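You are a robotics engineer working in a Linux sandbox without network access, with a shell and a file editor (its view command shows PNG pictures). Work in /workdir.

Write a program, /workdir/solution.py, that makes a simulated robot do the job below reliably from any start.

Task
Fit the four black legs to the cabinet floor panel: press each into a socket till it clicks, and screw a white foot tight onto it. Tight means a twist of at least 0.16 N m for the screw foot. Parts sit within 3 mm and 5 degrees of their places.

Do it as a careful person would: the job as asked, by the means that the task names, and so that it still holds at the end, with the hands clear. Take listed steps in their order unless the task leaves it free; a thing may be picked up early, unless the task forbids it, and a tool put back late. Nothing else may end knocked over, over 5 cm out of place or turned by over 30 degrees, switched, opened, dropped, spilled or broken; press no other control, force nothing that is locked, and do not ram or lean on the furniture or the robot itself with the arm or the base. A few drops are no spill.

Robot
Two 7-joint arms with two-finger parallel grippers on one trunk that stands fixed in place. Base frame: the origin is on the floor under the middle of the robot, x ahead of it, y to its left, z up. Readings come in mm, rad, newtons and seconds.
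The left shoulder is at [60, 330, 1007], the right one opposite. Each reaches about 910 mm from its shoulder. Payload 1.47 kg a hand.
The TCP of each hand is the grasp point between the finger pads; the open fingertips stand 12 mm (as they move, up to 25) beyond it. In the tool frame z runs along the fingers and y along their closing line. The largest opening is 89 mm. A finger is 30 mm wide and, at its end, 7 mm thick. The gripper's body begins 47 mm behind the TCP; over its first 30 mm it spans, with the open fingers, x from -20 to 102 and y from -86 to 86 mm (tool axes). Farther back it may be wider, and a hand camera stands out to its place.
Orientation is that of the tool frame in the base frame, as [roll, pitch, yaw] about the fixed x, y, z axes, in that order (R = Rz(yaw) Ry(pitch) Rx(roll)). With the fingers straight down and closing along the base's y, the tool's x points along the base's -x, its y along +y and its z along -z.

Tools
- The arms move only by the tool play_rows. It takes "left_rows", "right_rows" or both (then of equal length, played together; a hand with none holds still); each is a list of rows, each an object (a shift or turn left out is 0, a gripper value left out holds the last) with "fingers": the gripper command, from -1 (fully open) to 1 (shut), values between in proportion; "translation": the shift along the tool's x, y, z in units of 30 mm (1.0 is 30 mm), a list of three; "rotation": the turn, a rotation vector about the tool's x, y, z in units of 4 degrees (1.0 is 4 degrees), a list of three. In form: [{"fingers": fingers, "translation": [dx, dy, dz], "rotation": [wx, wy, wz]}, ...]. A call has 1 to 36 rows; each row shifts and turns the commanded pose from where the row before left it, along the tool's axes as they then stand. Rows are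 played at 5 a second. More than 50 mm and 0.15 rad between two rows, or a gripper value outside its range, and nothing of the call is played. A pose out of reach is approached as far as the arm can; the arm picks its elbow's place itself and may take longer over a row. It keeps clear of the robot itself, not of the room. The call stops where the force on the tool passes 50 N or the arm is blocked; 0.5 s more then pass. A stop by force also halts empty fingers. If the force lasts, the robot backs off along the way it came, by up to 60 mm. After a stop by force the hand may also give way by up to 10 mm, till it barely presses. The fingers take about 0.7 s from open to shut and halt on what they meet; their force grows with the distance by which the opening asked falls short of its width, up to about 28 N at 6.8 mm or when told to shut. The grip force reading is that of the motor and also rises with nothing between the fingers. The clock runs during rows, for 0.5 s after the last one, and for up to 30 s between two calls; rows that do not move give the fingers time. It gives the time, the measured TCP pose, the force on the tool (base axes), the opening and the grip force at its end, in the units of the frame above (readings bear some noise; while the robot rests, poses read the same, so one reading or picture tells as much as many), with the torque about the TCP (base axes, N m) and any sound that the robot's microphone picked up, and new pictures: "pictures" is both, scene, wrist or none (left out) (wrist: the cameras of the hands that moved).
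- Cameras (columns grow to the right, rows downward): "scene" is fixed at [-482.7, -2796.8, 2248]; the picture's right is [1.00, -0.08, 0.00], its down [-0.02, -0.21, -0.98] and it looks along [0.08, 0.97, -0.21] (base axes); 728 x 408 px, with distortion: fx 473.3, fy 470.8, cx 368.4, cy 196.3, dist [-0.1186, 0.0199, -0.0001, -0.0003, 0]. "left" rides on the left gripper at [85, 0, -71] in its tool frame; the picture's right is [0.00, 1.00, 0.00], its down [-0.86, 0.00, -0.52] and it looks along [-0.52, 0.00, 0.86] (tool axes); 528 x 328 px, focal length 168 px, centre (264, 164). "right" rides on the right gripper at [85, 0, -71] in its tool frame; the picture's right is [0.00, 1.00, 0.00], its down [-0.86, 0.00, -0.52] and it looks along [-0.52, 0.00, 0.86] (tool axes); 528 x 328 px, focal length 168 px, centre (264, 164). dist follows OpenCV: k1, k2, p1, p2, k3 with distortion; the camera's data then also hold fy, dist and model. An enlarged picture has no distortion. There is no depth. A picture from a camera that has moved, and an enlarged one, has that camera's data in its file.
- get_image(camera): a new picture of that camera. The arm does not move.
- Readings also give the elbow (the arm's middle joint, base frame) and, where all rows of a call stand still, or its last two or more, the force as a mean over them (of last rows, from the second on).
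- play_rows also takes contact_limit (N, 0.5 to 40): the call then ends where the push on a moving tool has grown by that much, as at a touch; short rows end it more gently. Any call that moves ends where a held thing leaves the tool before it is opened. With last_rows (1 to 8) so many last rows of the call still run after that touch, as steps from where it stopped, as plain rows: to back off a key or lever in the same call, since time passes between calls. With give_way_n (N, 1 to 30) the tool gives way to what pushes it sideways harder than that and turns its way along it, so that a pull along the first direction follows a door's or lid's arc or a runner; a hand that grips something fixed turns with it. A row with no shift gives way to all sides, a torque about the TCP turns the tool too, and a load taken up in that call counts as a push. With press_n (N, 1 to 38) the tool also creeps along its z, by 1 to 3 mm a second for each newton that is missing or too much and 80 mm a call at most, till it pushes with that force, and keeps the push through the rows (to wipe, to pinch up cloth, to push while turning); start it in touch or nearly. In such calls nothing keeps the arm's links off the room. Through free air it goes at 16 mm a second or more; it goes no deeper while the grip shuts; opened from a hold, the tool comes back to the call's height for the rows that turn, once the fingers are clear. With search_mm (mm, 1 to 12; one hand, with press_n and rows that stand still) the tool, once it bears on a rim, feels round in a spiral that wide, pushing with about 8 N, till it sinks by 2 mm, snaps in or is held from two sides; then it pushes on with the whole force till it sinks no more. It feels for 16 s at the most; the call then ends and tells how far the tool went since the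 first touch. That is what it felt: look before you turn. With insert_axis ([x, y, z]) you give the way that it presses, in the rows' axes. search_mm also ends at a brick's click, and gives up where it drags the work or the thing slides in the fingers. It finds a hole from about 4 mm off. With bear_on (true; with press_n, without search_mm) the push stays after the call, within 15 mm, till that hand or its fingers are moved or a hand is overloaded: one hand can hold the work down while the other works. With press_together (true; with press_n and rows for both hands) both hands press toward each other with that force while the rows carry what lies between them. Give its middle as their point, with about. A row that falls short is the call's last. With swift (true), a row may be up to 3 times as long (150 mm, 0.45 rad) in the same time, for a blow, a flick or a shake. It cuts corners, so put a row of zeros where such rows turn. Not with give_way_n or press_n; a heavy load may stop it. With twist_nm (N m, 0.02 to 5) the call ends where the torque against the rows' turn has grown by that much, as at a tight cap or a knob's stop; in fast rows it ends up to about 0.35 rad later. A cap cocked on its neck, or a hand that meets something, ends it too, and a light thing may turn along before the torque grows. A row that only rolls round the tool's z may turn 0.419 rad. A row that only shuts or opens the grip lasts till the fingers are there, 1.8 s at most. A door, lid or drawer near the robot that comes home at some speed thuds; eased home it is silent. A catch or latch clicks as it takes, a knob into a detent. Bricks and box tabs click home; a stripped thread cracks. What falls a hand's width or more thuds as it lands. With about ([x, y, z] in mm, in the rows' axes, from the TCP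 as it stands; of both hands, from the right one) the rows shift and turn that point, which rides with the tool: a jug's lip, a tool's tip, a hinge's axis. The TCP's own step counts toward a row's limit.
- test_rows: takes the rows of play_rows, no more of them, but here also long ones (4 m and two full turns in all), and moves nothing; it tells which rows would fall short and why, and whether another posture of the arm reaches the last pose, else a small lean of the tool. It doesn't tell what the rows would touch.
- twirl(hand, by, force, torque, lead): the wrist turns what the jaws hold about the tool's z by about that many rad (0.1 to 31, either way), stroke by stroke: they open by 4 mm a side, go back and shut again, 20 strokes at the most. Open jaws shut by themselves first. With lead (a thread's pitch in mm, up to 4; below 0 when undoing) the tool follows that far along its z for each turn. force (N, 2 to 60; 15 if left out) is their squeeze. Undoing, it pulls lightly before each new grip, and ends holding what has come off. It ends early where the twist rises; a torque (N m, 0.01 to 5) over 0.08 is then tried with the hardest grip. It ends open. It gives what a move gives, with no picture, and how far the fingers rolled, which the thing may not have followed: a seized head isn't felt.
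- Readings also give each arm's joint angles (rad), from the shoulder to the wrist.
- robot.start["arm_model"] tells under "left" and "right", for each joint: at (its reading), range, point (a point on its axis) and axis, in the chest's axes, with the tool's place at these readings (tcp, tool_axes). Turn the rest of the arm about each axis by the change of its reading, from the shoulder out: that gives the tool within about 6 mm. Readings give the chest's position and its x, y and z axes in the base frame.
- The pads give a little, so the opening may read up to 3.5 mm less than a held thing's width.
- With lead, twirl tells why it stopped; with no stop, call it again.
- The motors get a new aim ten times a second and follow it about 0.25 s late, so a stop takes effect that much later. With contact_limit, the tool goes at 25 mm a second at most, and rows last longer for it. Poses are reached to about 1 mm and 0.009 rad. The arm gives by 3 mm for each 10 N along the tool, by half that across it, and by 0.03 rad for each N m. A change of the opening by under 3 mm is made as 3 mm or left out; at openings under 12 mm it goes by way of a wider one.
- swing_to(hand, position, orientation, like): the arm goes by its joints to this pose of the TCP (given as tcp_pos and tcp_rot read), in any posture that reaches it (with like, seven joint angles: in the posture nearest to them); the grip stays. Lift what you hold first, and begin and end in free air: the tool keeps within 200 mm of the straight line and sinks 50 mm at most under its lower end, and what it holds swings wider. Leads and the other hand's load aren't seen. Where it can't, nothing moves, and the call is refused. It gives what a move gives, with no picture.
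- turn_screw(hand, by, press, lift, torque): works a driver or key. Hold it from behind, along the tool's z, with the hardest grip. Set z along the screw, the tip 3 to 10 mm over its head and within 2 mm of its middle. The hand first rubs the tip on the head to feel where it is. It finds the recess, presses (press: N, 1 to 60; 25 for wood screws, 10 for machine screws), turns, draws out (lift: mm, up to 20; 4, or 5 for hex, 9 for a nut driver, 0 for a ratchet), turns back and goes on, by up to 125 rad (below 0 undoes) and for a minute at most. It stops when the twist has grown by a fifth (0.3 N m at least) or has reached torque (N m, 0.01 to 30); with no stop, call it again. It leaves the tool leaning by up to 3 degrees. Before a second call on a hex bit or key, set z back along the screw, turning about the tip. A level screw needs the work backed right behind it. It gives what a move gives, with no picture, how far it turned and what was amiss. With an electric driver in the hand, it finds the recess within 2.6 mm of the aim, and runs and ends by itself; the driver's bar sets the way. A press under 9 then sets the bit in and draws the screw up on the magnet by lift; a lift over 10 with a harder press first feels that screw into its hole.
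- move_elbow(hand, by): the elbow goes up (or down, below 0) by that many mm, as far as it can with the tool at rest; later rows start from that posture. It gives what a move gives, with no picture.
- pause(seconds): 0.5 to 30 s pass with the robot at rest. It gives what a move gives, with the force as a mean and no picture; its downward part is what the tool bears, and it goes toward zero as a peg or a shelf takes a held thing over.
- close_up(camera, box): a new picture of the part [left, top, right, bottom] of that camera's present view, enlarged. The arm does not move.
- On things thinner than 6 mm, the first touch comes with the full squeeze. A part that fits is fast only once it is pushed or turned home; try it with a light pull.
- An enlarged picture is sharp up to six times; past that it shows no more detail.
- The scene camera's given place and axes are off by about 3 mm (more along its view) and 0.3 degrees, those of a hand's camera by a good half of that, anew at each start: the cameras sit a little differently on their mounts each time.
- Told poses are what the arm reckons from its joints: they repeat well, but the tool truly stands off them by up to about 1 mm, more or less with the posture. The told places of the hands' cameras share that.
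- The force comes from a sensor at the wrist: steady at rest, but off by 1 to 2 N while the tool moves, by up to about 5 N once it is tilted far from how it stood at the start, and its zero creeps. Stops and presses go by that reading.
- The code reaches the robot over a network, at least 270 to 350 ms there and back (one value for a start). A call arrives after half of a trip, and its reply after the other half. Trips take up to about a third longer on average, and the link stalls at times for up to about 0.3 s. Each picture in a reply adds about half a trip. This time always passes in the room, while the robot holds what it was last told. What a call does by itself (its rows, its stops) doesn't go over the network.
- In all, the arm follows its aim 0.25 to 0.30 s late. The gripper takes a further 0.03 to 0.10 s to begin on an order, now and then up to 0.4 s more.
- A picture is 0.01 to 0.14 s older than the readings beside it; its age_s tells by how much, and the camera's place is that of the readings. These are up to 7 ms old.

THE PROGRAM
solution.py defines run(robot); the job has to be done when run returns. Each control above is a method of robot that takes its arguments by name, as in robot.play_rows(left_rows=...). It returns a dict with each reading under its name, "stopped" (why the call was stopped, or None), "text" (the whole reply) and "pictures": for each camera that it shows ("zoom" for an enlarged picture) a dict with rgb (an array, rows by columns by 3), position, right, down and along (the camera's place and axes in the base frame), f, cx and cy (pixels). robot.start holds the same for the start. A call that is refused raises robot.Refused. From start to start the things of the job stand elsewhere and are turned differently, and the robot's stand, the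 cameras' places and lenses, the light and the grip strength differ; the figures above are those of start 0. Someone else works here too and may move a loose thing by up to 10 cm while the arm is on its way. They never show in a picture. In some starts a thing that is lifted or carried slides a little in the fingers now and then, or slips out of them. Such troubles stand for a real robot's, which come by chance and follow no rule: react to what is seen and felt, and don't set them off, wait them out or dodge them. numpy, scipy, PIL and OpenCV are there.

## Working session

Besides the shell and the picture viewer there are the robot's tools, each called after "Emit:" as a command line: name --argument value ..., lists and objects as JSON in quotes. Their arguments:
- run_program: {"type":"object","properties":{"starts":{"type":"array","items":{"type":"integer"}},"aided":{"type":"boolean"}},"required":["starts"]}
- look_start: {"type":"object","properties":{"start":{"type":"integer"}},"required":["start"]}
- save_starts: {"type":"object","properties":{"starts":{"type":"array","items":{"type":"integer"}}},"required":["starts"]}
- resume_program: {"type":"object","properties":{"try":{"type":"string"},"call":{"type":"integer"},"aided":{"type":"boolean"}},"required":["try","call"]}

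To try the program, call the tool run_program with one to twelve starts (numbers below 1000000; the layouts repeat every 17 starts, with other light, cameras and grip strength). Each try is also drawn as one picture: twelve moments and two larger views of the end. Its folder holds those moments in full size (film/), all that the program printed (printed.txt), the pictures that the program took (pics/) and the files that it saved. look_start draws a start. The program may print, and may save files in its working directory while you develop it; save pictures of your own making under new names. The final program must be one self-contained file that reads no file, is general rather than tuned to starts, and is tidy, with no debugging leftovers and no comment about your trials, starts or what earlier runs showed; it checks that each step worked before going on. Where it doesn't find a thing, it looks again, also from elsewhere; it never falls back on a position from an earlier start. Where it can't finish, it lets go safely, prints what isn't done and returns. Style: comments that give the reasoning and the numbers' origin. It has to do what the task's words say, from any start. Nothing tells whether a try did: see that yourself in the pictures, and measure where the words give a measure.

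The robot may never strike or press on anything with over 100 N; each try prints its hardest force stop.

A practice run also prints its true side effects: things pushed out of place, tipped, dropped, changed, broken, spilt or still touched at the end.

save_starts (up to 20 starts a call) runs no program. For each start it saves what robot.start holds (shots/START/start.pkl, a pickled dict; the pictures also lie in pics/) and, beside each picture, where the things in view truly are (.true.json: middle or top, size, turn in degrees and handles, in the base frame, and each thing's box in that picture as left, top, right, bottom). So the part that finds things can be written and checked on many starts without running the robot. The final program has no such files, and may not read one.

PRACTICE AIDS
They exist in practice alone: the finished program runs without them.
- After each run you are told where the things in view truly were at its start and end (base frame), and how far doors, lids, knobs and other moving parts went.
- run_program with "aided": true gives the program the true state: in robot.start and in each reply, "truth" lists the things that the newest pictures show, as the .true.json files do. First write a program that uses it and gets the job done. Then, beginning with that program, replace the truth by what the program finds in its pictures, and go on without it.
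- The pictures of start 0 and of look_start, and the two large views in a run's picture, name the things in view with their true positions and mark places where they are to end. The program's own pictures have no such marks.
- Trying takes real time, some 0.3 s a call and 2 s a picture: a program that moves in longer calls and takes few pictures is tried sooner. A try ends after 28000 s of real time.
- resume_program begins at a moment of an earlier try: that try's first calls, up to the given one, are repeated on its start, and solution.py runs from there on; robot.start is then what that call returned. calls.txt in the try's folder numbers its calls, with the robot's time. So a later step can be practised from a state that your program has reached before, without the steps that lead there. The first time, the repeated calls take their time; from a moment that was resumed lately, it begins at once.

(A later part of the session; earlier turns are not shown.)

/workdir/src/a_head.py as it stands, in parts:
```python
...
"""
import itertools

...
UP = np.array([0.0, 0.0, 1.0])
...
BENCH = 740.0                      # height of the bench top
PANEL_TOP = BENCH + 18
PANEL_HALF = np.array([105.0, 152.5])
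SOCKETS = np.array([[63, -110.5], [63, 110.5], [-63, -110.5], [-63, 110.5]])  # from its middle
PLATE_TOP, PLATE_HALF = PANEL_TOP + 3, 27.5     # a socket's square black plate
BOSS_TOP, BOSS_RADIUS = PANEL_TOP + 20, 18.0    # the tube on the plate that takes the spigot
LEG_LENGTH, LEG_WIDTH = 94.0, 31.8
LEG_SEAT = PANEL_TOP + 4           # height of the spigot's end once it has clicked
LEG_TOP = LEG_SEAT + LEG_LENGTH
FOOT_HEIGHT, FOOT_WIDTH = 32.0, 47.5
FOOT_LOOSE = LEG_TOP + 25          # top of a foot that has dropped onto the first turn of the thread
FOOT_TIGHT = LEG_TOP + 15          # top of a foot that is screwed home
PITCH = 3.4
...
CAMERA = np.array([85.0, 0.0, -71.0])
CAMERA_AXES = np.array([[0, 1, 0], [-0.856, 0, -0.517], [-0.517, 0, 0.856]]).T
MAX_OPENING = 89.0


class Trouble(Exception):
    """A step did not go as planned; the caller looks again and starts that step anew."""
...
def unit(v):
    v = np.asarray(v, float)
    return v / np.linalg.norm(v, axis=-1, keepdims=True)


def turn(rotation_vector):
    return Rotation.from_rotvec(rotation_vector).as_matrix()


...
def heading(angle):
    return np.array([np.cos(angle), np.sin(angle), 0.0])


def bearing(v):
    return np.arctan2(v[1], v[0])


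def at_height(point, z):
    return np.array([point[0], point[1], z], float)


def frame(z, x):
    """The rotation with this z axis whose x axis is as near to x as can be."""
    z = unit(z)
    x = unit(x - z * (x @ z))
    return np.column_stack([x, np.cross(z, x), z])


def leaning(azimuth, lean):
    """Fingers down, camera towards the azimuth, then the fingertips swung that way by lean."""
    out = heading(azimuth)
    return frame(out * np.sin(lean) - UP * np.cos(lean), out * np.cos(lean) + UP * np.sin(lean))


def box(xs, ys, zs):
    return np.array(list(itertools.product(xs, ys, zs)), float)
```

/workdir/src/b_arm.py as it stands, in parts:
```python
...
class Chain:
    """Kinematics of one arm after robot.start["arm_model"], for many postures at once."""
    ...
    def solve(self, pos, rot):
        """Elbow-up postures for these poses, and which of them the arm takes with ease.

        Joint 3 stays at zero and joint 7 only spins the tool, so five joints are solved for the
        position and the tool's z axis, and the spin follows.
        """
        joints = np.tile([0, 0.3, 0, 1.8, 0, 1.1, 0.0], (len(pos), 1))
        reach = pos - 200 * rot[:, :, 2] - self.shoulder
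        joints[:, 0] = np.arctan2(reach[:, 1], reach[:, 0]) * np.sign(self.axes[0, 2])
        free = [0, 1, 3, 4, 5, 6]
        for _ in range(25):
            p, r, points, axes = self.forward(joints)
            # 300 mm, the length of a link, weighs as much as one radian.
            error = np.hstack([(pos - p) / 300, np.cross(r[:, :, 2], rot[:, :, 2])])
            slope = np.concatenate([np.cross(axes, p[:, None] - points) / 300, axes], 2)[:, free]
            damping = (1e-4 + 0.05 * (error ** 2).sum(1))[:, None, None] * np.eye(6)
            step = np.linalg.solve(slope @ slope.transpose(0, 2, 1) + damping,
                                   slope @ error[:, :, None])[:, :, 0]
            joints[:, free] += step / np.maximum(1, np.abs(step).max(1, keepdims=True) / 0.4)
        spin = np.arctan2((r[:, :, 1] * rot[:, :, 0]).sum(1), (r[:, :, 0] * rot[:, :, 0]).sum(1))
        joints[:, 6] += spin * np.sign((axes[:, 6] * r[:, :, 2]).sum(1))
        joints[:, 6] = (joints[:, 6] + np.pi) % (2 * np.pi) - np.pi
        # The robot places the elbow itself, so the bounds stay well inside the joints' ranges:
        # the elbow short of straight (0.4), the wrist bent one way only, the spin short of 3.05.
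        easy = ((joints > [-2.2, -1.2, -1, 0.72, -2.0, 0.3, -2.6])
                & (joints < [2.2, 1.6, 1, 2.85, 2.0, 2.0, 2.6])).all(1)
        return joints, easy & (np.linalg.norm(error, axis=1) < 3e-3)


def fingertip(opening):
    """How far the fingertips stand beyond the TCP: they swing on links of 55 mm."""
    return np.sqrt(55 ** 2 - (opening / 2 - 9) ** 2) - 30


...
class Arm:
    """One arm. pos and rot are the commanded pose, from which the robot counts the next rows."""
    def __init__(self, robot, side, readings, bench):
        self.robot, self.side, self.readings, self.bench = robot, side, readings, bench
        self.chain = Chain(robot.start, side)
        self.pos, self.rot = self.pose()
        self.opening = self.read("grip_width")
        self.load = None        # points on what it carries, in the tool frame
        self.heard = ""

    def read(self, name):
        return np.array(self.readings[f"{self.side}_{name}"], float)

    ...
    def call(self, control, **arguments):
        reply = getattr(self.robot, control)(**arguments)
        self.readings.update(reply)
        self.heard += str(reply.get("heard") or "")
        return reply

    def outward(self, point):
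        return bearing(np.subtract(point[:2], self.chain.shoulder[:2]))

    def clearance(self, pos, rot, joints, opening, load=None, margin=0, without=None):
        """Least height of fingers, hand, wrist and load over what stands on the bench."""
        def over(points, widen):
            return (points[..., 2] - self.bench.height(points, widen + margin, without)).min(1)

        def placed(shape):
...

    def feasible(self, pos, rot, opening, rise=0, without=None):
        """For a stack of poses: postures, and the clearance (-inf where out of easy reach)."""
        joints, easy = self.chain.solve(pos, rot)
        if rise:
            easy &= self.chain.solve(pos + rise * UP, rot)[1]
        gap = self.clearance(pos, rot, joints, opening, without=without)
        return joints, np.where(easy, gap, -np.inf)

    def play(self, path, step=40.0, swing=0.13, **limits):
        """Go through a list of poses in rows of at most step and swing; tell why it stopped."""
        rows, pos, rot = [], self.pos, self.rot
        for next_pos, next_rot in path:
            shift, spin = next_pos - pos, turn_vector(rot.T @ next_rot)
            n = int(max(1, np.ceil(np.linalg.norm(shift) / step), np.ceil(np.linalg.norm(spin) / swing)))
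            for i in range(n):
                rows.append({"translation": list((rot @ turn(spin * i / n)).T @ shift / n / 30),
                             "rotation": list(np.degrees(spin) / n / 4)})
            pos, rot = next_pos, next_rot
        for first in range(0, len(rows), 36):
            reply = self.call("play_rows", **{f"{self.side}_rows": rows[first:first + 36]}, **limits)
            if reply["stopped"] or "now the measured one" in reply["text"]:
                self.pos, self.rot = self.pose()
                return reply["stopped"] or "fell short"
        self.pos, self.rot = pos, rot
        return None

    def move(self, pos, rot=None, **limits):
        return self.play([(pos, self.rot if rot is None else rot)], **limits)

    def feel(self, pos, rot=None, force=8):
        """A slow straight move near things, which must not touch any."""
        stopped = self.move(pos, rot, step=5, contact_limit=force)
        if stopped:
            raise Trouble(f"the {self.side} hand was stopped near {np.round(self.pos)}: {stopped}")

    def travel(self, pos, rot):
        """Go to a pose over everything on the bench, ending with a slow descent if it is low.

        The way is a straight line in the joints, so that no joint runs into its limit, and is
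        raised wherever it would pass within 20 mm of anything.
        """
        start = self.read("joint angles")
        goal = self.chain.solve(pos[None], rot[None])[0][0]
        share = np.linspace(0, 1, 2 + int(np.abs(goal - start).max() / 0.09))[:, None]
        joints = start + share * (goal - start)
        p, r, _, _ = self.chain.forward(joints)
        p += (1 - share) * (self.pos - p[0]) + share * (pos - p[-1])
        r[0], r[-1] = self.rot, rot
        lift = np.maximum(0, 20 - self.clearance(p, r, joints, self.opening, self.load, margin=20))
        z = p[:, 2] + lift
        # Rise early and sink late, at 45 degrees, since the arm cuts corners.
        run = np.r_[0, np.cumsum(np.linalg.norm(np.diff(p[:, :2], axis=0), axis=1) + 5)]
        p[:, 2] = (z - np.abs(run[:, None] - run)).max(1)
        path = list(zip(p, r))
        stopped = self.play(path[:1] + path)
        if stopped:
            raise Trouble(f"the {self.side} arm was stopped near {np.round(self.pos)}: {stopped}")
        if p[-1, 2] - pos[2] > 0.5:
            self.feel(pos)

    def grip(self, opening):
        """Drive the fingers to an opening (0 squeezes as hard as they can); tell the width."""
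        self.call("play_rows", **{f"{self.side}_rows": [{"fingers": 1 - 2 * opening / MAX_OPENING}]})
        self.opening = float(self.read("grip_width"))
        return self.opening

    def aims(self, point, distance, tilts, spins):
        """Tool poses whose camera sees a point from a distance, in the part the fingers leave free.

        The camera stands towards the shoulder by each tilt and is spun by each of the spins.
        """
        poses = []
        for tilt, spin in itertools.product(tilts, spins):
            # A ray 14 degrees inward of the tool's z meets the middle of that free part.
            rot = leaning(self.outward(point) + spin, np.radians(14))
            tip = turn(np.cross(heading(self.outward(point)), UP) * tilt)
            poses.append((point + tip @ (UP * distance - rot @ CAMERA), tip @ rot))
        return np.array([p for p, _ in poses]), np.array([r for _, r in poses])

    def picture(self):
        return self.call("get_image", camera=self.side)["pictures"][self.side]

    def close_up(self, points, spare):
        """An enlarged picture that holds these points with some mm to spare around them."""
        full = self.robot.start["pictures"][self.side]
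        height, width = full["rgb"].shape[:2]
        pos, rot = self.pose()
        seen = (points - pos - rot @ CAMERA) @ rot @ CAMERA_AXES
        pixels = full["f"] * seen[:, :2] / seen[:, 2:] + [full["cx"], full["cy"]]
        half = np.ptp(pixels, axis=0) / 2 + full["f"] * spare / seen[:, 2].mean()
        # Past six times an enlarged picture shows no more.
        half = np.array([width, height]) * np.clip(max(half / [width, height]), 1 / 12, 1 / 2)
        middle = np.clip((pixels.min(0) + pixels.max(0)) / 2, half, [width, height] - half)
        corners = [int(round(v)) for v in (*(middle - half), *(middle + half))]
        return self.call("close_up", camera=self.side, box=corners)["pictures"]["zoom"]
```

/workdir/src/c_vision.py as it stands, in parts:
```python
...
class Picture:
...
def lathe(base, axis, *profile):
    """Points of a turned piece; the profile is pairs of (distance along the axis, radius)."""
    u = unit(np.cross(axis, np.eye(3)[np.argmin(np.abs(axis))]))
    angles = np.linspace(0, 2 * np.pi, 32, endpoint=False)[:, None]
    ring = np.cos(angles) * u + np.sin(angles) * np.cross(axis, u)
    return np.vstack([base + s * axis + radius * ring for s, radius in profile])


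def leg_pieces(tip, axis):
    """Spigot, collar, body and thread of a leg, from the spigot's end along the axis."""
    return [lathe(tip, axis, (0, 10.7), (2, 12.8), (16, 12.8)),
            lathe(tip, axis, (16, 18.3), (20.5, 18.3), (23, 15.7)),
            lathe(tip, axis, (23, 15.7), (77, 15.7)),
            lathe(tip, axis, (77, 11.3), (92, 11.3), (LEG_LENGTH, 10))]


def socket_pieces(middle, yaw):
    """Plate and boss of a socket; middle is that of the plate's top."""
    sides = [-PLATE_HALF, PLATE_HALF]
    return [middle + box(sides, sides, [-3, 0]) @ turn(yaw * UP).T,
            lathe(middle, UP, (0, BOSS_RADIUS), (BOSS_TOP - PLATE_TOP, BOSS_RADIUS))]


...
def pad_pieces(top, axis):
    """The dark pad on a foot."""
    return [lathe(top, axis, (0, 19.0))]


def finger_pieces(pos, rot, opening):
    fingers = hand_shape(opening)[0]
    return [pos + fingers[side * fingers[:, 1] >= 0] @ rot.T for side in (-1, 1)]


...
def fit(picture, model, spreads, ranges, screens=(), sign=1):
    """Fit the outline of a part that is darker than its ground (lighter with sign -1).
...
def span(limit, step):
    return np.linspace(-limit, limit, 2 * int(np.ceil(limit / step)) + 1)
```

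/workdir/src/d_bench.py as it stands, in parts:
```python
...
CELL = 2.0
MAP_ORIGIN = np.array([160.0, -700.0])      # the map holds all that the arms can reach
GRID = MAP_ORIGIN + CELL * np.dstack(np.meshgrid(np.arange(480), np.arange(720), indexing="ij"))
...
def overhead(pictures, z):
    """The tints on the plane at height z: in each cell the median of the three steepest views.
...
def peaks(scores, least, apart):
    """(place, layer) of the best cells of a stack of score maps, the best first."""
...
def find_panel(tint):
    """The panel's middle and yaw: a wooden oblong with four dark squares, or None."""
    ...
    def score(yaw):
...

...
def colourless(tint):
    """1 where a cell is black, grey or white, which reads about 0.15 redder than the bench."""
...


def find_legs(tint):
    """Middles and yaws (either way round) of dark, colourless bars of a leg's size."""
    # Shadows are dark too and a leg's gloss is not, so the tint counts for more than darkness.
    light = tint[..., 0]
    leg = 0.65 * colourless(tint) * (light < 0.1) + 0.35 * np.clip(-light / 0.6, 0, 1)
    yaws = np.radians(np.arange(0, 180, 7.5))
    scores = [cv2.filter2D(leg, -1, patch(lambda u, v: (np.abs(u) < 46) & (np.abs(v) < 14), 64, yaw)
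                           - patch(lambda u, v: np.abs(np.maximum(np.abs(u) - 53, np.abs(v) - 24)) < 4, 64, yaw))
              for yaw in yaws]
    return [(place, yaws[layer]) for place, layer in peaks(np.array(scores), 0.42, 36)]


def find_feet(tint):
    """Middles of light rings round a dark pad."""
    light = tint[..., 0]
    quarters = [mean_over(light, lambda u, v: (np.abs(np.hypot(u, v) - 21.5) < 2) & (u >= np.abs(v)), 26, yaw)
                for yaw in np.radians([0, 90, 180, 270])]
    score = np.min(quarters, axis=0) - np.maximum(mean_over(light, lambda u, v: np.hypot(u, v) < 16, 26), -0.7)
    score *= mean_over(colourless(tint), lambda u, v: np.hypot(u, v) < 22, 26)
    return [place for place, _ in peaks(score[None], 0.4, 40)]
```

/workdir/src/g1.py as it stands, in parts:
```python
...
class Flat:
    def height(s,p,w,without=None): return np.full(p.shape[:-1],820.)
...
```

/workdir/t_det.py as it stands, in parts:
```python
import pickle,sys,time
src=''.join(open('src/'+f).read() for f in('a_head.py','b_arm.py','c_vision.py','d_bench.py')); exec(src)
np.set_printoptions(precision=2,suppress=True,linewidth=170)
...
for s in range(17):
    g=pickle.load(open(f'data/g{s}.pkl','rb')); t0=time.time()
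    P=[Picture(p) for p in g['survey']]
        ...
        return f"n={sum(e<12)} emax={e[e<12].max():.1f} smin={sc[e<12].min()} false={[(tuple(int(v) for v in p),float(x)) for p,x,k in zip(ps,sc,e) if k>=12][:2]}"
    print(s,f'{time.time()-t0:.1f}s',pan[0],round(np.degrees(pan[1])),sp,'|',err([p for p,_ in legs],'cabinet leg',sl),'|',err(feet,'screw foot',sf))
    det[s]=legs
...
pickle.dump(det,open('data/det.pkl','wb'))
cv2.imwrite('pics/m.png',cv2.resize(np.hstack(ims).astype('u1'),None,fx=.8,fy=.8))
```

```bash
cd /workdir/src; python3 - <<'EOF'
s=open('d_bench.py').read()
s=s.replace('''def find_legs(tint):
    """Middles and yaws (either way round) of dark, colourless bars of a leg's size."""''','''def find_legs(tint, where):
    """Middles and yaws (either way round) of dark, colourless bars of a leg's size."""''')
s=s.replace('''    leg = 0.65 * colourless(tint) * (light < 0.1) + 0.35 * np.clip(-light / 0.6, 0, 1)
''','''    leg = (0.65 * colourless(tint) * (light < 0.1) + 0.35 * np.clip(-light / 0.6, 0, 1)) * where
''')
s=s.replace("peaks(np.array(scores), 0.42, 36)","peaks(np.array(scores), 0.38, 36)")
s=s.replace("peaks(score[None], 0.4, 40)","peaks(score[None], 0.28, 40)")
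s+='''
def cells(points):
    """Map rows and columns of points; those off the map count as on its border."""
    return np.clip(np.round((points[..., :2] - MAP_ORIGIN) / CELL).astype(np.int32), 0, np.array(GRID.shape[:2]) - 1)


def footprint(points):
    mask = np.zeros(GRID.shape[:2], np.uint8)
    cv2.fillConvexPoly(mask, cv2.convexHull(np.ascontiguousarray(cells(points)[:, ::-1])), 1)
    return mask


def widened(image, radius):
    """Each cell takes the highest value within the radius (an octagon, for speed)."""
    steps = int(round(radius / CELL))
    square = int(round(0.41 * steps))
    image = cv2.dilate(image, np.ones((2 * square + 1,) * 2, np.uint8))
    return cv2.dilate(image, cv2.getStructuringElement(cv2.MORPH_CROSS, (3, 3)), iterations=steps - square)


class Part:
    """A loose leg (point: the spigot's end) or foot (point: the pad's middle) and its axis."""

    def __init__(self, kind, point, axis):
        self.kind, self.point, self.axis = kind, point, axis

    @classmethod
    def lying_leg(cls, middle, yaw, floor):
        # It rests on the collar and the body's far end, so the thread is 3 degrees down.
        axis = unit(heading(yaw) - 0.05 * UP)
        return cls("leg", at_height(middle, floor + 17) - axis * LEG_LENGTH / 2, axis)

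    @property
    def middle(self):
        return self.point + self.axis * (LEG_LENGTH / 2 if self.kind == "leg" else -FOOT_HEIGHT / 2)

    def pieces(self):
        return (leg_pieces if self.kind == "leg" else foot_pieces)(self.point, self.axis)

    def moved(self, pos, rot):
        """The part in the base frame, if it is given in that of a tool with this pose."""
        return Part(self.kind, pos + rot @ self.point, rot @ self.axis)

    def seen_from(self, pos, rot):
        return self.moved(-rot.T @ pos, rot.T)


class Bench:
    """What is known to stand on the bench."""

    def __init__(self):
        self.clutter = np.full(GRID.shape[:2], BENCH + 150, np.float32)     # until it has been seen
        self.top = np.zeros(GRID.shape[:2], np.uint8)                       # the bench's extent
        self.middle, self.yaw = None, 0.0                                   # the panel's pose
        self.tops = [BOSS_TOP] * 4                                          # height at each socket
        self.parts = []

    def on_panel(self, offset, z):
        return at_height(self.middle, z) + np.r_[offset, 0] @ turn(self.yaw * UP).T

    def socket(self, index):
        return self.on_panel(SOCKETS[index], PLATE_TOP)

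    def panel_cells(self):
        return footprint(np.array([self.on_panel(PANEL_HALF * corner, 0)
                                   for corner in itertools.product((-1, 1), repeat=2)]))

    def floor(self, point):
        """Height of the surface under a loose part."""
        return PANEL_TOP if self.panel_cells()[tuple(cells(point))] else BENCH

    def update(self, pictures):
        """Take the panel, the feet and the clutter from these pictures; give likely legs."""
        tint = overhead(pictures, PANEL_TOP)
        bare = (np.hypot(tint[..., 1], tint[..., 2]) < 0.06) & (tint[..., 0] < 0.5)
        tint = np.nan_to_num(tint).astype(np.float32)
        panel = find_panel(tint)
        if panel is None:
            raise Trouble("the panel is not to be seen")
        # The panel looks the same after half a turn: the sockets keep their numbers.
        self.middle, self.yaw = panel[0], self.yaw + (panel[1] - self.yaw + np.pi / 2) % np.pi - np.pi / 2

        solid = cv2.morphologyEx(bare.astype(np.uint8), cv2.MORPH_OPEN, np.ones((7, 7), np.uint8))
        _, labels, stats, _ = cv2.connectedComponentsWithStats(solid)
        self.top = footprint(GRID[labels == 1 + stats[1:, cv2.CC_STAT_AREA].argmax()])
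        rims = np.nan_to_num(overhead(pictures, BENCH + FOOT_HEIGHT)).astype(np.float32)
        sockets = np.array([self.socket(i)[:2] for i in range(4)])
        self.parts = [Part("foot", at_height(place, self.floor(place) + FOOT_HEIGHT), UP)
                      for place in find_feet(rims)
                      if self.top[tuple(cells(place))] and np.linalg.norm(sockets - place, axis=1).min() > 40]
        taken = [footprint(np.vstack(pieces)) for pieces in [part.pieces() for part in self.parts]
                 + [socket_pieces(self.socket(i), self.yaw) for i in range(4)]]
        self.foreign = (~bare * self.top * (1 - widened(self.panel_cells(), 8))).astype(np.uint8)
        return find_legs(tint, self.top * (1 - widened(np.max(taken, axis=0), 6)))

    def map_clutter(self):
        """Whatever else stands on the bench counts as 80 mm high at its edge, as the pipe stubs
        are, and as rising inward at 48 degrees, as the leaning instruction cards do."""
        foreign = self.foreign.copy()
        for part in self.parts:
            foreign[widened(footprint(np.vstack(part.pieces())), 14) > 0] = 0
        for step, size in ((cv2.MORPH_OPEN, 5), (cv2.MORPH_CLOSE, 7)):
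            foreign = cv2.morphologyEx(foreign, step, np.ones((size, size), np.uint8))
        depth = CELL * cv2.distanceTransform(foreign, cv2.DIST_L2, 3)
        self.clutter = (BENCH + foreign * (80 + np.minimum(1.1 * depth, 100))).astype(np.float32)

    def heights(self, without=None):
        """The height of the highest thing in each cell."""
        heights = self.clutter.copy()
        if self.middle is None:
            return heights
        pieces = [piece for part in self.parts if part is not without for piece in part.pieces()]
        for index, top in enumerate(self.tops):
            pieces += socket_pieces(self.socket(index), self.yaw)
            if top > BOSS_TOP and without != index:
                radius = FOOT_WIDTH / 2 if top > LEG_TOP + 5 else BOSS_RADIUS
                pieces.append(lathe(at_height(self.socket(index), top), UP, (0, radius)))
        for mask, z in [(self.panel_cells(), PANEL_TOP)] + [(footprint(p), p[:, 2].max()) for p in pieces]:
            np.maximum(heights, np.float32(z), out=heights, where=mask > 0)
        return heights

'''
open('d_bench.py','w').write(s)

s=open('b_arm.py').read()
s=s.replace('''        def over(points, widen):
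            return (points[..., 2] - self.bench.height(points, widen + margin, without)).min(1)
''','''        heights = self.bench.heights(without)

        def over(points, radius):
            at = cells(points)
            return (points[..., 2] - widened(heights, radius + margin)[at[..., 0], at[..., 1]]).min(1)
''')
s=s.replace('''        return joints, easy & (np.linalg.norm(error, axis=1) < 3e-3)''','''        clear_of_trunk = points[:, 5, 0] > 200
        return joints, easy & clear_of_trunk & (np.linalg.norm(error, axis=1) < 3e-3)''')
a=s.index('    def feasible'); b=s.index('    def play')
s=s[:a]+'''    def rate(self, poses, opening, rise, without=None):
        """For a list of poses that are reached from rise mm above: the clearance at each (-inf
        where out of easy reach), and how far it twists and stretches the arm."""
        pos, rot = np.array([p for p, _ in poses]), np.array([r for _, r in poses])
        joints, easy = self.chain.solve(pos, rot)
        easy &= self.chain.solve(pos + rise * UP, rot)[1]
        gap = self.clearance(pos, rot, joints, opening, without=without)
        strain = (0.5 * joints[:, 4] ** 2 + 0.25 * joints[:, 6] ** 2
                  + 4 * np.maximum(0, 1 - joints[:, 3]) + 4 * np.maximum(0, 0.6 - joints[:, 5]))
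        return np.where(easy, gap, -np.inf), strain

    def choose(self, poses, opening, rise, costs=0.0, without=None):
        """The best of these poses that is in reach and clear."""
        gap, strain = self.rate(poses, opening, rise, without)
        if gap.max() < 0:
            raise Trouble(f"the {self.side} hand has no room or reach near {np.round(poses[0][0])}")
        return poses[np.where(gap >= 0, strain + costs - np.minimum(gap, 15) / 10, np.inf).argmin()]

'''+s[b:]
a=s.index('    def aims'); b=s.index('    def picture')
s=s[:a]+'''    def look_at(self, point, distance):
        """Bring the camera over a point, or as nearly over it as the arm reaches."""
        poses, tilts = [], np.radians([-20, -10, 0, 10, 20, 30, 40])
        for tilt in tilts:
            rot = leaning(self.outward(point), LOOK_LEAN + tilt)
            ray = leaning(self.outward(point), tilt)[:, 2]
            poses.append((point - distance * ray - rot @ CAMERA, rot))
        self.travel(*self.choose(poses, self.opening, 0, 10 * np.abs(tilts)))

'''+s[b:]
s=s.replace('''        if p[-1, 2] - pos[2] > 0.5:
            self.feel(pos)
''','''        if np.abs(self.read("joint angles") - goal)[[2, 4, 6]].max() > 0.3:
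            self.set_elbow()
        if p[-1, 2] - pos[2] > 0.5:
            self.feel(pos)

    def set_elbow(self):
        """The elbow drifts sideways over many moves; put it back where the plans assume it."""
        try:
            self.call("swing_to", hand=self.side, position=list(self.pos),
                      orientation=list(Rotation.from_matrix(self.rot).as_euler("xyz")),
                      like=list(self.chain.solve(self.pos[None], self.rot[None])[0][0]))
        except self.robot.Refused:
            pass        # the present posture holds the same pose, and every move is checked
''')
s=s.replace('''        return self.call("get_image", camera=self.side)["pictures"][self.side]''','''        return Picture(self.call("get_image", camera=self.side)["pictures"][self.side])''')
s=s.replace('''        return self.call("close_up", camera=self.side, box=corners)["pictures"]["zoom"]''','''        return Picture(self.call("close_up", camera=self.side, box=corners)["pictures"]["zoom"])

    def screens(self):
        """What hides things from its camera: the fingers and what they hold."""
        pose = self.pose()
        return finger_pieces(*pose, self.opening) + (self.held.moved(*pose).pieces() if self.held else [])''')
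s=s.replace('''        self.load = None        # points on what it carries, in the tool frame
''','''        self.held = None        # the part that it carries, in the tool frame
        self.parked = False
''')
s=s.replace('''        lift = np.maximum(0, 20 - self.clearance(p, r, joints, self.opening, self.load, margin=20))''','''        load = np.vstack(self.held.pieces())[::4] if self.held else None
        lift = np.maximum(0, 20 - self.clearance(p, r, joints, self.opening, load, margin=20))''')
s=s.replace('''        full = self.robot.start["pictures"][self.side]
''','''        full = self.lens
''').replace('''        self.chain = Chain(robot.start, side)
''','''        self.chain, self.lens = Chain(robot.start, side), robot.start["pictures"][side]
''')
open('b_arm.py','w').write(s)
s=open('a_head.py').read()
s=s.replace("MAX_OPENING = 89.0\n","LOOK_LEAN = np.radians(14)         # centres the part of its view that the fingers leave free\nMAX_OPENING = 89.0\n")
open('a_head.py','w').write(s)
EOF
cat > e_job.py <<'EOF'

# ---------------------------------------------------------------------------------------------
# Grasps
# ---------------------------------------------------------------------------------------------

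OPENINGS = {"leg": 44.0, "foot": 61.0}      # 6 mm a side more than the part
WIDTHS = {"leg": LEG_WIDTH, "foot": FOOT_WIDTH}
HOVER = 55.0                                # from this high the open fingers clear a lying part
SLANT = np.radians(45)                      # halfway, so one grasp serves a leg lying and upright
AZIMUTHS = np.radians(np.arange(0, 360, 10))


def leg_grasp(leg, slant, roll, flip):
    """Tool pose on a lying leg's body: the fingers point to the spigot at this slant to the axis,
    rolled about it, with the camera on the spigot's side (flip 1) or the thread's (-1)."""
    down = turn(leg.axis * roll) @ unit(leg.axis * leg.axis[2] - UP)
    rot = frame(down * np.sin(slant) - leg.axis * np.cos(slant),
                -flip * (down * np.cos(slant) + leg.axis * np.sin(slant)))
    # The fingers go as deep as leaves their lowest corner 3 mm over the surface, 17 under the axis.
    half = OPENINGS["leg"] / 2 + 7
    drop = -(box([-15, 15], [-half, half], [fingertip(LEG_WIDTH)]) @ rot[2]).min()
    return leg.point + 52 * leg.axis + rot[:, 2] * (drop - 14) / rot[2, 2], rot


def foot_grasp(top, azimuth, lean):
    """Tool pose with the pads on an upright foot's rim, whose middle is 4.5 mm under its top."""
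    rot = leaning(azimuth, lean)
    return top - 4.5 * UP - 8 * rot[:, 2], rot


def holding(held, point, axis, closing):
    """Tool pose that puts the held part's point and axis there, the fingers closing that way."""
    rot = frame(axis, closing) @ frame(held.axis, np.array([0, 1.0, 0])).T
    return point - rot @ held.point, rot


def upright(held, point):
    """All the tool poses, round the vertical, that hold the part upright at this point."""
    return [holding(held, point, UP, heading(azimuth)) for azimuth in AZIMUTHS]


# ---------------------------------------------------------------------------------------------
# The job
# ---------------------------------------------------------------------------------------------

EMPTY, STANDING, CLICKED, LOOSE, TIGHT = range(5)       # how far the work at a socket has come
TOPS = [BOSS_TOP, LEG_TOP + 1, LEG_TOP, FOOT_LOOSE, FOOT_TIGHT]


class Job:
    def __init__(self, robot):
        self.bench = Bench()
        readings = dict(robot.start)
        self.arms = [Arm(robot, side, readings, self.bench) for side in ("left", "right")]
        self.state = [EMPTY] * 4
        self.surveys = 0
        self.stale = True       # whether the map of the bench has to be made anew

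    def reach(self, index, state):
        self.state[index], self.bench.tops[index] = state, TOPS[state]

    def nearest(self, point):
        return sorted(self.arms, key=lambda arm: np.linalg.norm(arm.chain.shoulder - point))

    def park(self, arm):
        """High and out to its own side, clear of the work and of the other arm."""
        side = np.sign(arm.chain.shoulder[1])
        if not arm.parked:
            arm.travel(np.array([380, 520 * side, BENCH + 340]), leaning(0.5 * side, LOOK_LEAN))
            arm.parked = True

    def use(self, arm):
        for other in self.arms:
            if other is not arm:
                self.park(other)
        arm.parked = False
        return arm

    # --- Looking ---

    def survey(self):
        """Map the bench from eight places 390 mm over it, from other places each time."""
        shift = 35 * heading(2.4 * self.surveys) * (self.surveys > 0)
        self.surveys += 1
        pictures, rot = [], leaning(0, LOOK_LEAN)
        for arm in self.arms[::-1]:
            side = np.sign(arm.chain.shoulder[1])
            self.use(arm)
            for x, y in ((490, 340), (755, 340), (755, 105), (490, 105)):
                arm.travel(np.array([x, side * y, BENCH + 390]) + shift - rot @ CAMERA, rot)
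                pictures.append(arm.picture())
        likely = self.bench.update(pictures)
        self.bench.map_clutter()
        legs = []
        for place, yaw in likely[:8]:
            if len(legs) < self.state.count(EMPTY):
                leg = self.inspect_leg(place, yaw)
                if leg and all(np.linalg.norm(leg.middle - other.middle) > 25 for other in legs):
                    legs.append(leg)
        self.bench.parts += legs
        self.bench.map_clutter()
        self.stale = False

    def inspect_leg(self, place, yaw):
        """Look closely at a likely leg. Its collar tells which end is the spigot."""
        guesses = [Part.lying_leg(place, yaw + flip, self.bench.floor(place)) for flip in (0, np.pi)]
        arm = self.use(self.arms[0] if place[1] > -150 else self.arms[1])
        try:
            arm.look_at(guesses[0].middle, 290)
        except Trouble:
            return None
        picture = arm.close_up(np.vstack(guesses[0].pieces()), 35)
        # Legs that lie end to end blur into one bar in the map, hence the long search lengthwise.
        leg, share = max((fit_lying_leg(picture, guess, 32, 10, arm.screens()) for guess in guesses),
                         key=lambda result: result[1])
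        return leg if share > 0.6 else None

    def sight(self, arm, part):
        """Bring a loose part's pose up to date from where the hand stands."""
        picture = arm.close_up(np.vstack(part.pieces()), 15)
        if part.kind == "leg":
            seen, share = fit_lying_leg(picture, part, 10, 10, arm.screens())
        else:
            seen, share = fit_pad(picture, part, arm.screens())
        if share < 0.65:
            raise Trouble(f"the {part.kind} is no longer at {np.round(part.middle)}")
        part.point, part.axis = at_height(seen.point, part.point[2]), seen.axis

    def sight_socket(self, arm, index):
        """The middle of a socket's plate, with the leg in it if there should be one.

        Its depth comes from its size. So the camera's own error of a mm or two shifts it just as
        it shifts the part in the hand, and drops out of the way from one to the other.
        """
        guess, with_leg = self.bench.socket(index), self.state[index] > EMPTY

        def model(change):
            middle = guess + change[:3]
            return (socket_pieces(middle, self.bench.yaw + change[3])
                    + (leg_pieces(middle + (LEG_SEAT - PLATE_TOP) * UP, UP) if with_leg else []))

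        picture = arm.close_up(np.vstack(model(np.zeros(4))), 15)
        change, share = fit(picture, model, [10, 10, 2, 0.1],
                            [span(12, 1.5), span(12, 1.5), span(3, 1.5), span(0.12, 0.06)], arm.screens())
        if share < 0.55:
            raise Trouble(f"the socket is no longer at {np.round(guess)}")
        self.bench.yaw += change[3]
        self.bench.middle = self.bench.middle + (guess + change[:3] - self.bench.socket(index))[:2]
        return guess + change[:3]

    def sight_held(self, arm):
        """Find how the part sits in the fingers now; it may have slid or turned between the pads."""
        pos, rot = arm.pose()
        guess = arm.held.moved(pos, rot)
        # Of a leg, the end that stands out of the fingers is what shows and what matters.
        shape = (lambda point, axis: leg_pieces(point, axis)[:3]) if guess.kind == "leg" else pad_pieces
        pivot = guess.middle if guess.kind == "leg" else guess.point - 4.5 * guess.axis

        def place(change):
            tip = turn(rot[:, 1] * change[3])
            return pivot + rot @ change[:3] + tip @ (guess.point - pivot), tip @ guess.axis

        picture = arm.close_up(np.vstack(shape(guess.point, guess.axis)), 10)
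        change, share = fit(picture, lambda change: shape(*place(change)), [6, 1.5, 6, 0.15],
                            [span(9, 1.5), span(1.5, 1.5), span(9, 1.5), span(0.24, 0.06)],
                            finger_pieces(pos, rot, arm.opening))
        if share < 0.55:
            raise Trouble(f"the {guess.kind} has shifted too far in the fingers")
        arm.held = Part(guess.kind, *place(change)).seen_from(pos, rot)

    # --- Picking up and putting down ---

    def pick(self, arm, part, grasp):
        """Take a loose part; grasp(part) gives the tool's pose."""
        self.use(arm).grip(OPENINGS[part.kind])
        pos, rot = grasp(part)
        # The fingers come down in their own plane, so that a rolled hand straddles the part too.
        back = unit(UP - rot[:, 1] * rot[2, 1])
        arm.travel(pos + HOVER * back, rot)
        self.sight(arm, part)
        pos, rot = grasp(part)
        arm.move(pos + (HOVER - 10) * back, rot)
        arm.feel(pos)
        width = arm.grip(0)
        if abs(width - WIDTHS[part.kind]) > 3:
            arm.grip(OPENINGS[part.kind])
            raise Trouble(f"the fingers closed to {width} mm on the {part.kind}")
        self.bench.parts.remove(part)
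        held = part.seen_from(*arm.pose())
        # The pads have centred it between them.
        arm.held = Part(part.kind, held.point * [1, 0, 1], unit(held.axis * [1, 0, 1]))
        arm.move(pos + 25 * back, step=15)

    def check_hold(self, arm):
        if abs(arm.read("grip_width") - WIDTHS[arm.held.kind]) > 4:
            raise Trouble(f"the {arm.held.kind} has slipped from its place in the fingers")

    def release(self, arm):
        arm.grip(OPENINGS[arm.held.kind] + 3)
        arm.held = None

    def free_spots(self, radius):
        """Bare places near the robot, well inside the bench's edges."""
        free = (widened(self.bench.heights(), radius) <= BENCH) & (widened(1 - self.bench.top, 90) == 0)
        spots = box(np.arange(360, 680, 40), np.arange(-400, 480, 40), [BENCH])
        return [spot for spot in spots if free[tuple(cells(spot))]]

    def resting_places(self, arm, held):
        """Where and how the arm could put a held part down: (cost, part, tool pose), best first.
        A leg is laid so that it can be taken at a slant."""
        if held.kind == "leg":
            parts = [Part.lying_leg(spot, yaw, BENCH) for spot in self.free_spots(70) for yaw in AZIMUTHS[::3]]
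            poses = [holding(held, leg.point, leg.axis, np.cross(leg.axis, UP) * side)
                     for side in (-1, 1) for leg in parts]
        else:
            parts = [Part("foot", spot + FOOT_HEIGHT * UP, UP) for spot in self.free_spots(55)]
            poses = [holding(held, foot.point, UP, heading(azimuth)) for azimuth in AZIMUTHS[::6] for foot in parts]
        if not parts:
            return []
        gap, cost = arm.rate(poses, OPENINGS[held.kind], HOVER)
        if held.kind == "leg":
            next_gap, next_cost = arm.rate([leg_grasp(leg, SLANT, 0, 1) for leg in parts], OPENINGS["leg"], HOVER)
            gap, cost = np.minimum(gap, np.tile(next_gap, 2)), cost + np.tile(next_cost, 2)
        return [(cost[i], parts[i % len(parts)], poses[i]) for i in np.argsort(cost) if gap[i] >= 0]

    def put_down(self, arm):
        places = self.resting_places(arm, arm.held)
        if not places:
            raise Trouble(f"there is no room to put the {arm.held.kind} down")
        _, part, (pos, rot) = places[0]
        arm.travel(pos + 25 * UP, rot)
        self.check_hold(arm)
        arm.move(pos - UP, step=3, contact_limit=4)
        self.release(arm)
        self.bench.parts.append(part)

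    # --- Legs ---

    def leg_options(self, arm, leg, slants, rolls):
        """Grasps on a leg as (cost, clearance, grasp), the best first."""
        grasps = [functools.partial(leg_grasp, slant=slant, roll=roll, flip=flip)
                  for slant in slants for roll in rolls for flip in (1, -1)]
        poses = [grasp(leg) for grasp in grasps]
        gap, cost = arm.rate(poses, OPENINGS["leg"], HOVER + 15, without=leg)
        cost += [6 * abs(grasp.keywords["roll"]) for grasp in grasps]
        return [(cost[i], gap[i], grasps[i]) for i in np.argsort(cost)]

    def fetch_leg(self, index):
        """End with a leg held at a slant by an arm that can stand it in this socket."""
        seat = at_height(self.bench.socket(index), LEG_SEAT)
        for _ in range(3):
            legs = [part for part in self.bench.parts if part.kind == "leg"]
            if not legs:
                raise Trouble("no loose leg is to be seen")
            direct, others = [], []
            for leg, arm in itertools.product(legs, self.arms):
                held = leg.seen_from(*leg_grasp(leg, SLANT, 0, 1))
                if arm.rate(upright(held, seat), OPENINGS["leg"], 45)[0].max() >= 0:
                    direct += [(cost, arm, leg, grasp) for cost, gap, grasp
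                               in self.leg_options(arm, leg, [SLANT], np.radians([-8, 0, 8])) if gap >= 0]
            if direct:
                _, arm, leg, grasp = min(direct, key=lambda option: option[0])
                self.pick(arm, leg, grasp)
                return arm
            # None lies so that the wrist can get behind it: take one any way, and lay it better.
            for leg, arm in itertools.product(legs, self.arms):
                others += [(cost + abs(grasp.keywords["slant"] - np.pi / 2) - min(gap, 0), arm, leg, grasp)
                           for cost, gap, grasp in self.leg_options(
                               arm, leg, np.radians(np.arange(45, 136, 15)), np.radians([-20, -10, 0, 10, 20]))
                           if gap > -20]
            if not others:
                raise Trouble("no leg can be reached")
            _, arm, leg, grasp = min(others, key=lambda option: option[0])
            self.pick(arm, leg, grasp)
            self.put_down(arm)
        raise Trouble("no leg could be laid within reach")

    def set_on(self, arm, index, start, end, force):
        """Lower the held part's point over a socket from height start to end, which it reaches
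        freely only if it is centred; on a miss, look again."""
        goal = at_height(self.bench.socket(index), end)
        pos, rot = arm.choose(upright(arm.held, goal), OPENINGS[arm.held.kind], start - end + 25,
                              without=index)
        arm.travel(pos + (start - end + 22) * UP, rot)
        for _ in range(3):
            self.check_hold(arm)
            self.sight_held(arm)
            plate = self.sight_socket(arm, index)
            pos, rot = holding(arm.held, plate + (end - PLATE_TOP) * UP, UP, arm.rot[:, 1])
            arm.feel(pos + (start - end + 4) * UP, rot)
            arm.move(pos - UP, step=2, contact_limit=force)
            self.check_hold(arm)
            if arm.pose()[0][2] - pos[2] < (start - end) / 2:
                return
            arm.move(pos + (start - end + 22) * UP, step=15)
        raise Trouble(f"the {arm.held.kind} does not go into its place")

    def stand_leg(self, index):
        arm = self.fetch_leg(index)
        arm.heard = ""
        self.set_on(arm, index, BOSS_TOP, LEG_SEAT + 1, 10)
        self.release(arm)
        self.reach(index, CLICKED if "snap" in arm.heard else STANDING)

    def press_leg(self, index):
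        """Push on the leg's end with the shut fingertips till it clicks; a grip on its sides
        would slip at about 33 N."""
        top = at_height(self.bench.socket(index), LEG_TOP + 1)
        arm = self.use(next((arm for arm in self.arms if not arm.parked), self.arms[0]))
        edge, leans = np.array([-15, 0, fingertip(0)]), np.radians([15, 25, 35, 45])
        rots = [leaning(azimuth, lean) for lean in leans for azimuth in AZIMUTHS]
        pos, rot = arm.choose([(top - rot @ edge, rot) for rot in rots], 0, 30,
                              3 * np.repeat(leans, len(AZIMUTHS)), without=index)
        arm.travel(pos + 25 * UP, rot)
        arm.grip(0)
        pos = at_height(self.sight_socket(arm, index), top[2]) - rot @ edge
        arm.feel(pos + 6 * UP)
        rest, arm.heard = arm.read("force"), ""
        arm.move(pos - 4 * UP, step=2, contact_limit=3)
        for _ in range(30):
            push = arm.read("force") - rest
            # Push fits take 45 N at the most, and the arm stops at 50.
            if "snap" in arm.heard or push[2] > 46 or arm.pose()[0][2] < pos[2] - 10:
                break
            # The arm bends sideways as it pushes and would drag the loose panel; it gives 0.3 mm
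            # to the newton, so yielding that much keeps the push straight.
            if arm.move(arm.pos + at_height(0.3 * push, -np.clip((47 - push[2]) / 3.3, 0.5, 2.5))):
                break
        arm.move(at_height(arm.pose()[0], pos[2] + 25), step=10)
        if "snap" not in arm.heard:
            raise Trouble("the leg did not click")
        self.reach(index, CLICKED)

    # --- Feet ---

    def seat_foot(self, index):
        """Take a foot and drop it onto the leg's thread, leaning the hand no more than reach needs."""
        top, options = at_height(self.bench.socket(index), FOOT_LOOSE), []
        for arm, lean in itertools.product(self.arms, np.radians([0, 10, 20, 30, 40])):
            gap, strain = arm.rate([foot_grasp(top, azimuth, lean) for azimuth in AZIMUTHS],
                                   OPENINGS["foot"], 35, without=index)
            if gap.max() < 0:
                continue
            grasps = [functools.partial(lambda foot, a, b: foot_grasp(foot.point, a, b), a=azimuth, b=lean)
                      for azimuth in AZIMUTHS]
            for foot in (part for part in self.bench.parts if part.kind == "foot"):
                room, cost = arm.rate([grasp(foot) for grasp in grasps], OPENINGS["foot"], HOVER + 15, without=foot)
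                cost += strain[gap >= 0].min() + 3 * lean - np.minimum(room, 0)
                options += [(cost[i], arm, foot, grasps[i]) for i in np.flatnonzero(room > -20)]
        if not options:
            raise Trouble("no loose foot is to be seen within reach")
        _, arm, foot, grasp = min(options, key=lambda option: option[0])
        self.pick(arm, foot, grasp)
        self.set_on(arm, index, LEG_TOP + FOOT_HEIGHT, FOOT_LOOSE, 6)
        self.release(arm)
        self.reach(index, LOOSE)

    def plan_strokes(self, index):
        """The arm, lean, first azimuth and length of the longest strokes in easy reach."""
        top = at_height(self.bench.socket(index), FOOT_TIGHT)
        for half, lean, arm in itertools.product(np.radians([70, 55, 40, 25]), np.radians([0, 10, 20, 30]),
                                                 self.nearest(top)):
            poses = [foot_grasp(top, arm.outward(top) + a, lean) for a in np.linspace(-half, half, 7)]
            if arm.rate(poses, OPENINGS["foot"], 15, without=index)[0].min() >= 0:
                return arm, lean, arm.outward(top) + half, 2 * half
        raise Trouble("the foot cannot be reached for screwing")

    def screw_foot(self, index):
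        arm, lean, first, length = self.plan_strokes(index)
        self.use(arm).grip(OPENINGS["foot"])
        foot = Part("foot", at_height(self.bench.socket(index), FOOT_LOOSE - 3), UP)
        pos, rot = foot_grasp(foot.point, first - length / 2, lean)
        arm.travel(pos + 47 * UP, rot)
        seen, share = fit_pad(arm.close_up(np.vstack(foot.pieces()), 15), foot, arm.screens())
        if share < 0.65:
            raise Trouble("the foot is no longer on its leg")
        top, azimuth = seen.point, first - length / 2
        arm.feel(*foot_grasp(top, azimuth, lean))

        def arc(by, step, lead):
            """Poses of a clockwise turn about the leg that sinks by lead mm a turn."""
            return [foot_grasp(top - UP * lead * a / (2 * np.pi), azimuth - a, lean)
                    for a in np.linspace(0, by, 1 + int(np.ceil(abs(by) / step)))[1:]]

        turned, tight, seated = 0.0, 0, False
        while tight < 2:
            if turned > 30:
                raise Trouble("the foot turns without getting tight")
            if first - azimuth > length - 0.5 or not turned:
                arm.grip(OPENINGS["foot"])
                if arm.play(arc(azimuth - first, 0.125, 0)):
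                    raise Trouble("the hand was stopped on its way round the foot")
                azimuth = first
                if abs(arm.grip(0) - FOOT_WIDTH) > 3:
                    raise Trouble("the fingers missed the foot's rim")
            by = length - (first - azimuth)
            stopped = arm.play(arc(min(by, 0.7), 0.035, 0) if seated else arc(by, 0.125, PITCH),
                               twist_nm=0.25 if seated else 0.1)
            now = bearing(arm.rot[:, 1]) + np.pi / 2
            step = (azimuth - now + np.pi) % (2 * np.pi) - np.pi
            turned, azimuth = turned + step, azimuth - step
            if not seated:
                top = top - UP * PITCH * step / (2 * np.pi)
            if stopped:
                tight += seated
                seated = True
        arm.grip(OPENINGS["foot"])
        self.reach(index, TIGHT)

    # --- The whole ---

    def recover(self):
        """Put down or let go what is held, so that the bench can be looked over again."""
        self.stale = True
        for arm in self.arms:
            arm.pos, arm.rot = arm.pose()
            if arm.held and arm.read("grip_width") > 15:
                self.put_down(arm)
            elif arm.held:
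                self.release(arm)

    def work(self):
        """The order is that of the instruction card: far legs, near legs, far feet, near feet."""
        steps = {EMPTY: self.stand_leg, STANDING: self.press_leg, CLICKED: self.seat_foot, LOOSE: self.screw_foot}
        for goal, index in itertools.product((CLICKED, TIGHT), range(4)):
            failures = 0
            while self.state[index] < goal and failures < 5:
                try:
                    if self.stale:
                        self.recover()
                        self.survey()
                    steps[self.state[index]](index)
                except Trouble as trouble:
                    print(f"Socket {index + 1}: {trouble}.")
                    failures += 1
                    self.stale = True
            if self.state[index] < goal:
                return


def run(robot):
    job = Job(robot)
    job.work()
    for arm in job.arms:
        job.park(arm)
    print("states", job.state)
EOF
sed -i 's/^import itertools/import functools\nimport itertools/' a_head.py
cat > d2_fits.py <<'EOF'

def fit_lying_leg(picture, guess, lengthwise, across, screens):
    """A lying leg within so many mm of a guess, and the share of its outline that fits."""
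    yaw = bearing(guess.axis)

    def place(change):
        axis = turn(change[3] * UP) @ guess.axis
        return Part("leg", guess.middle + turn(yaw * UP) @ change[:3] - axis * LEG_LENGTH / 2, axis)

    change, share = fit(picture, lambda change: place(change).pieces(), [lengthwise, across, 1.5, 0.2],
                        [span(lengthwise, 1.5), span(across, 1.5), [0], span(0.2, 0.05)], screens)
    return place(change), share


def fit_pad(picture, guess, screens):
    """An upright foot within 12 mm of a guess, and the share of its pad's outline that fits."""
    change, share = fit(picture, lambda change: pad_pieces(guess.point + change, UP), [10, 10, 5],
                        [span(12, 1.5), span(12, 1.5), span(9, 1.5)], screens)
    return Part("foot", guess.point + change, UP), share

EOF
cat > ../t_dim.py <<'EOF'
import pickle,sys,time
src=''.join(open('src/'+f).read() for f in('a_head.py','b_arm.py','c_vision.py','d_bench.py','d2_fits.py','e_job.py')); exec(src)
np.set_printoptions(precision=2,suppress=True,linewidth=170)
R=[];D=[];PD=[];SD=[]; W={}
for s in range(17):
    g=pickle.load(open(f'data/g{s}.pkl','rb')); B=Bench(); likely=B.update([Picture(p) for p in g['survey']]); legs=[]
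    rank=[]
    for z in g['look']:
        t=z['of']; P=Picture(z); c=np.array(t['centre'])
        if t['name']=='cabinet leg':
            i=np.argmin([np.linalg.norm(p-c[:2]) for p,_ in likely]); p,y=likely[i]; rank.append(int(i))
            r=sorted((fit_lying_leg(P,Part.lying_leg(p,y+f,BENCH),32,10,[]) for f in(0,np.pi)),key=lambda r:-r[1]); leg=r[0][0]; legs.append(leg)
            R.append([s,*(leg.middle-c),r[0][1],r[1][1]])
            def m(d):
                tip=at_height(leg.middle,757)+np.r_[d[:2],0]; ax=turn(d[2]*UP)@leg.axis; tip=tip-47*ax
                return [lathe(tip,ax,(d[7],10.7+d[3]),(2+d[7],12.8+d[3]),(17,12.8+d[3])),lathe(tip,ax,(16+d[8],18.3+d[4]),(20.5+d[9],18.3+d[4]),(23+d[9],15.7+d[5])),lathe(tip,ax,(21,15.7+d[5]),(77+d[10],15.7+d[5])),lathe(tip,ax,(76,11.3+d[6]),(92-d[7],11.3+d[6]),(94-d[7],10+d[6]))]
            d,q=fit(P,m,[3,3,.1]+[2]*8,[[0]]*11); D.append(d[3:])
        else:
            d,q=fit(P,lambda d:[lathe(at_height(c,772)+np.r_[d[:2],0],UP,(0,19+d[2]))],[3,3,2],[span(3,1),span(3,1),[0]]); PD.append(d[2])
    B.parts+=legs; B.map_clutter(); W[s]=B; print(s,rank,len(likely),len(B.parts),end=' | ')
R=np.array(R); print('\n',R.mean(0),R.std(0),np.abs(R).max(0),R.min(0),(R[:,4]-R[:,5]).min())
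print('spigot r, collar r, body r, thread r, ends, collar s0, s1, body end',np.median(D,0),np.std(D,0)); print('pad',np.mean(PD),np.std(PD))
pickle.dump({s:B.__dict__|{'parts':[p.__dict__ for p in B.parts]} for s,B in W.items()},open('data/worlds.pkl','wb'))
ims=[np.clip((W[s].heights()-735)*1.5+W[s].top*40,0,255)[::-1,::-1][40:460,60:640] for s in (0,2,7,9,12,16)]
cv2.imwrite('pics/m.png',cv2.resize(np.vstack([np.hstack(ims[:3]),np.hstack(ims[3:])]).astype('u1'),None,fx=.75,fy=.75))
EOF
cd ..; python3 t_dim.py
```

```text
0 [3, 0, 2, 1] 7 8 | 1 [2, 3, 1, 0] 5 8 | 2 [3, 0, 2, 1] 7 8 | 3 [0, 3, 1, 2] 11 8 | 4 [3, 2, 1, 0] 7 8 | 5 [2, 3, 1, 0] 6 8 | 6 [0, 3, 1, 2] 5 8 | 7 [2, 1, 3, 0] 5 8 | 8 [3, 1, 2, 0] 7 8 | 9 [1, 0, 3, 2] 7 8 | 10 [2, 0, 1, 3] 5 8 | 11 [2, 3, 1, 0] 6 8 | 12 [0, 1, 2, 3] 5 8 | 13 [0, 2, 1, 3] 10 8 | 14 [0, 2, 3, 1] 4 8 | 15 [0, 3, 2, 1] 6 8 | 16 [3, 0, 2, 1] 9 8 | 
 [ 8.    0.06  0.39 -0.05  0.93  0.6 ] [4.9  1.55 1.66 1.84 0.04 0.03] [16.    3.64  3.93  4.77  0.98  0.7 ] [ 0.   -2.95 -3.12 -4.77  0.73  0.52] 0.19352267065271556
spigot r, collar r, body r, thread r, ends, collar s0, s1, body end [-0.09 -0.07 -0.02  0.53  0.03  0.15 -0.74 -0.88] [0.11 0.16 0.13 0.15 0.31 0.22 0.21 0.24]
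pad -0.21040496827124752 0.18536244573934374
```

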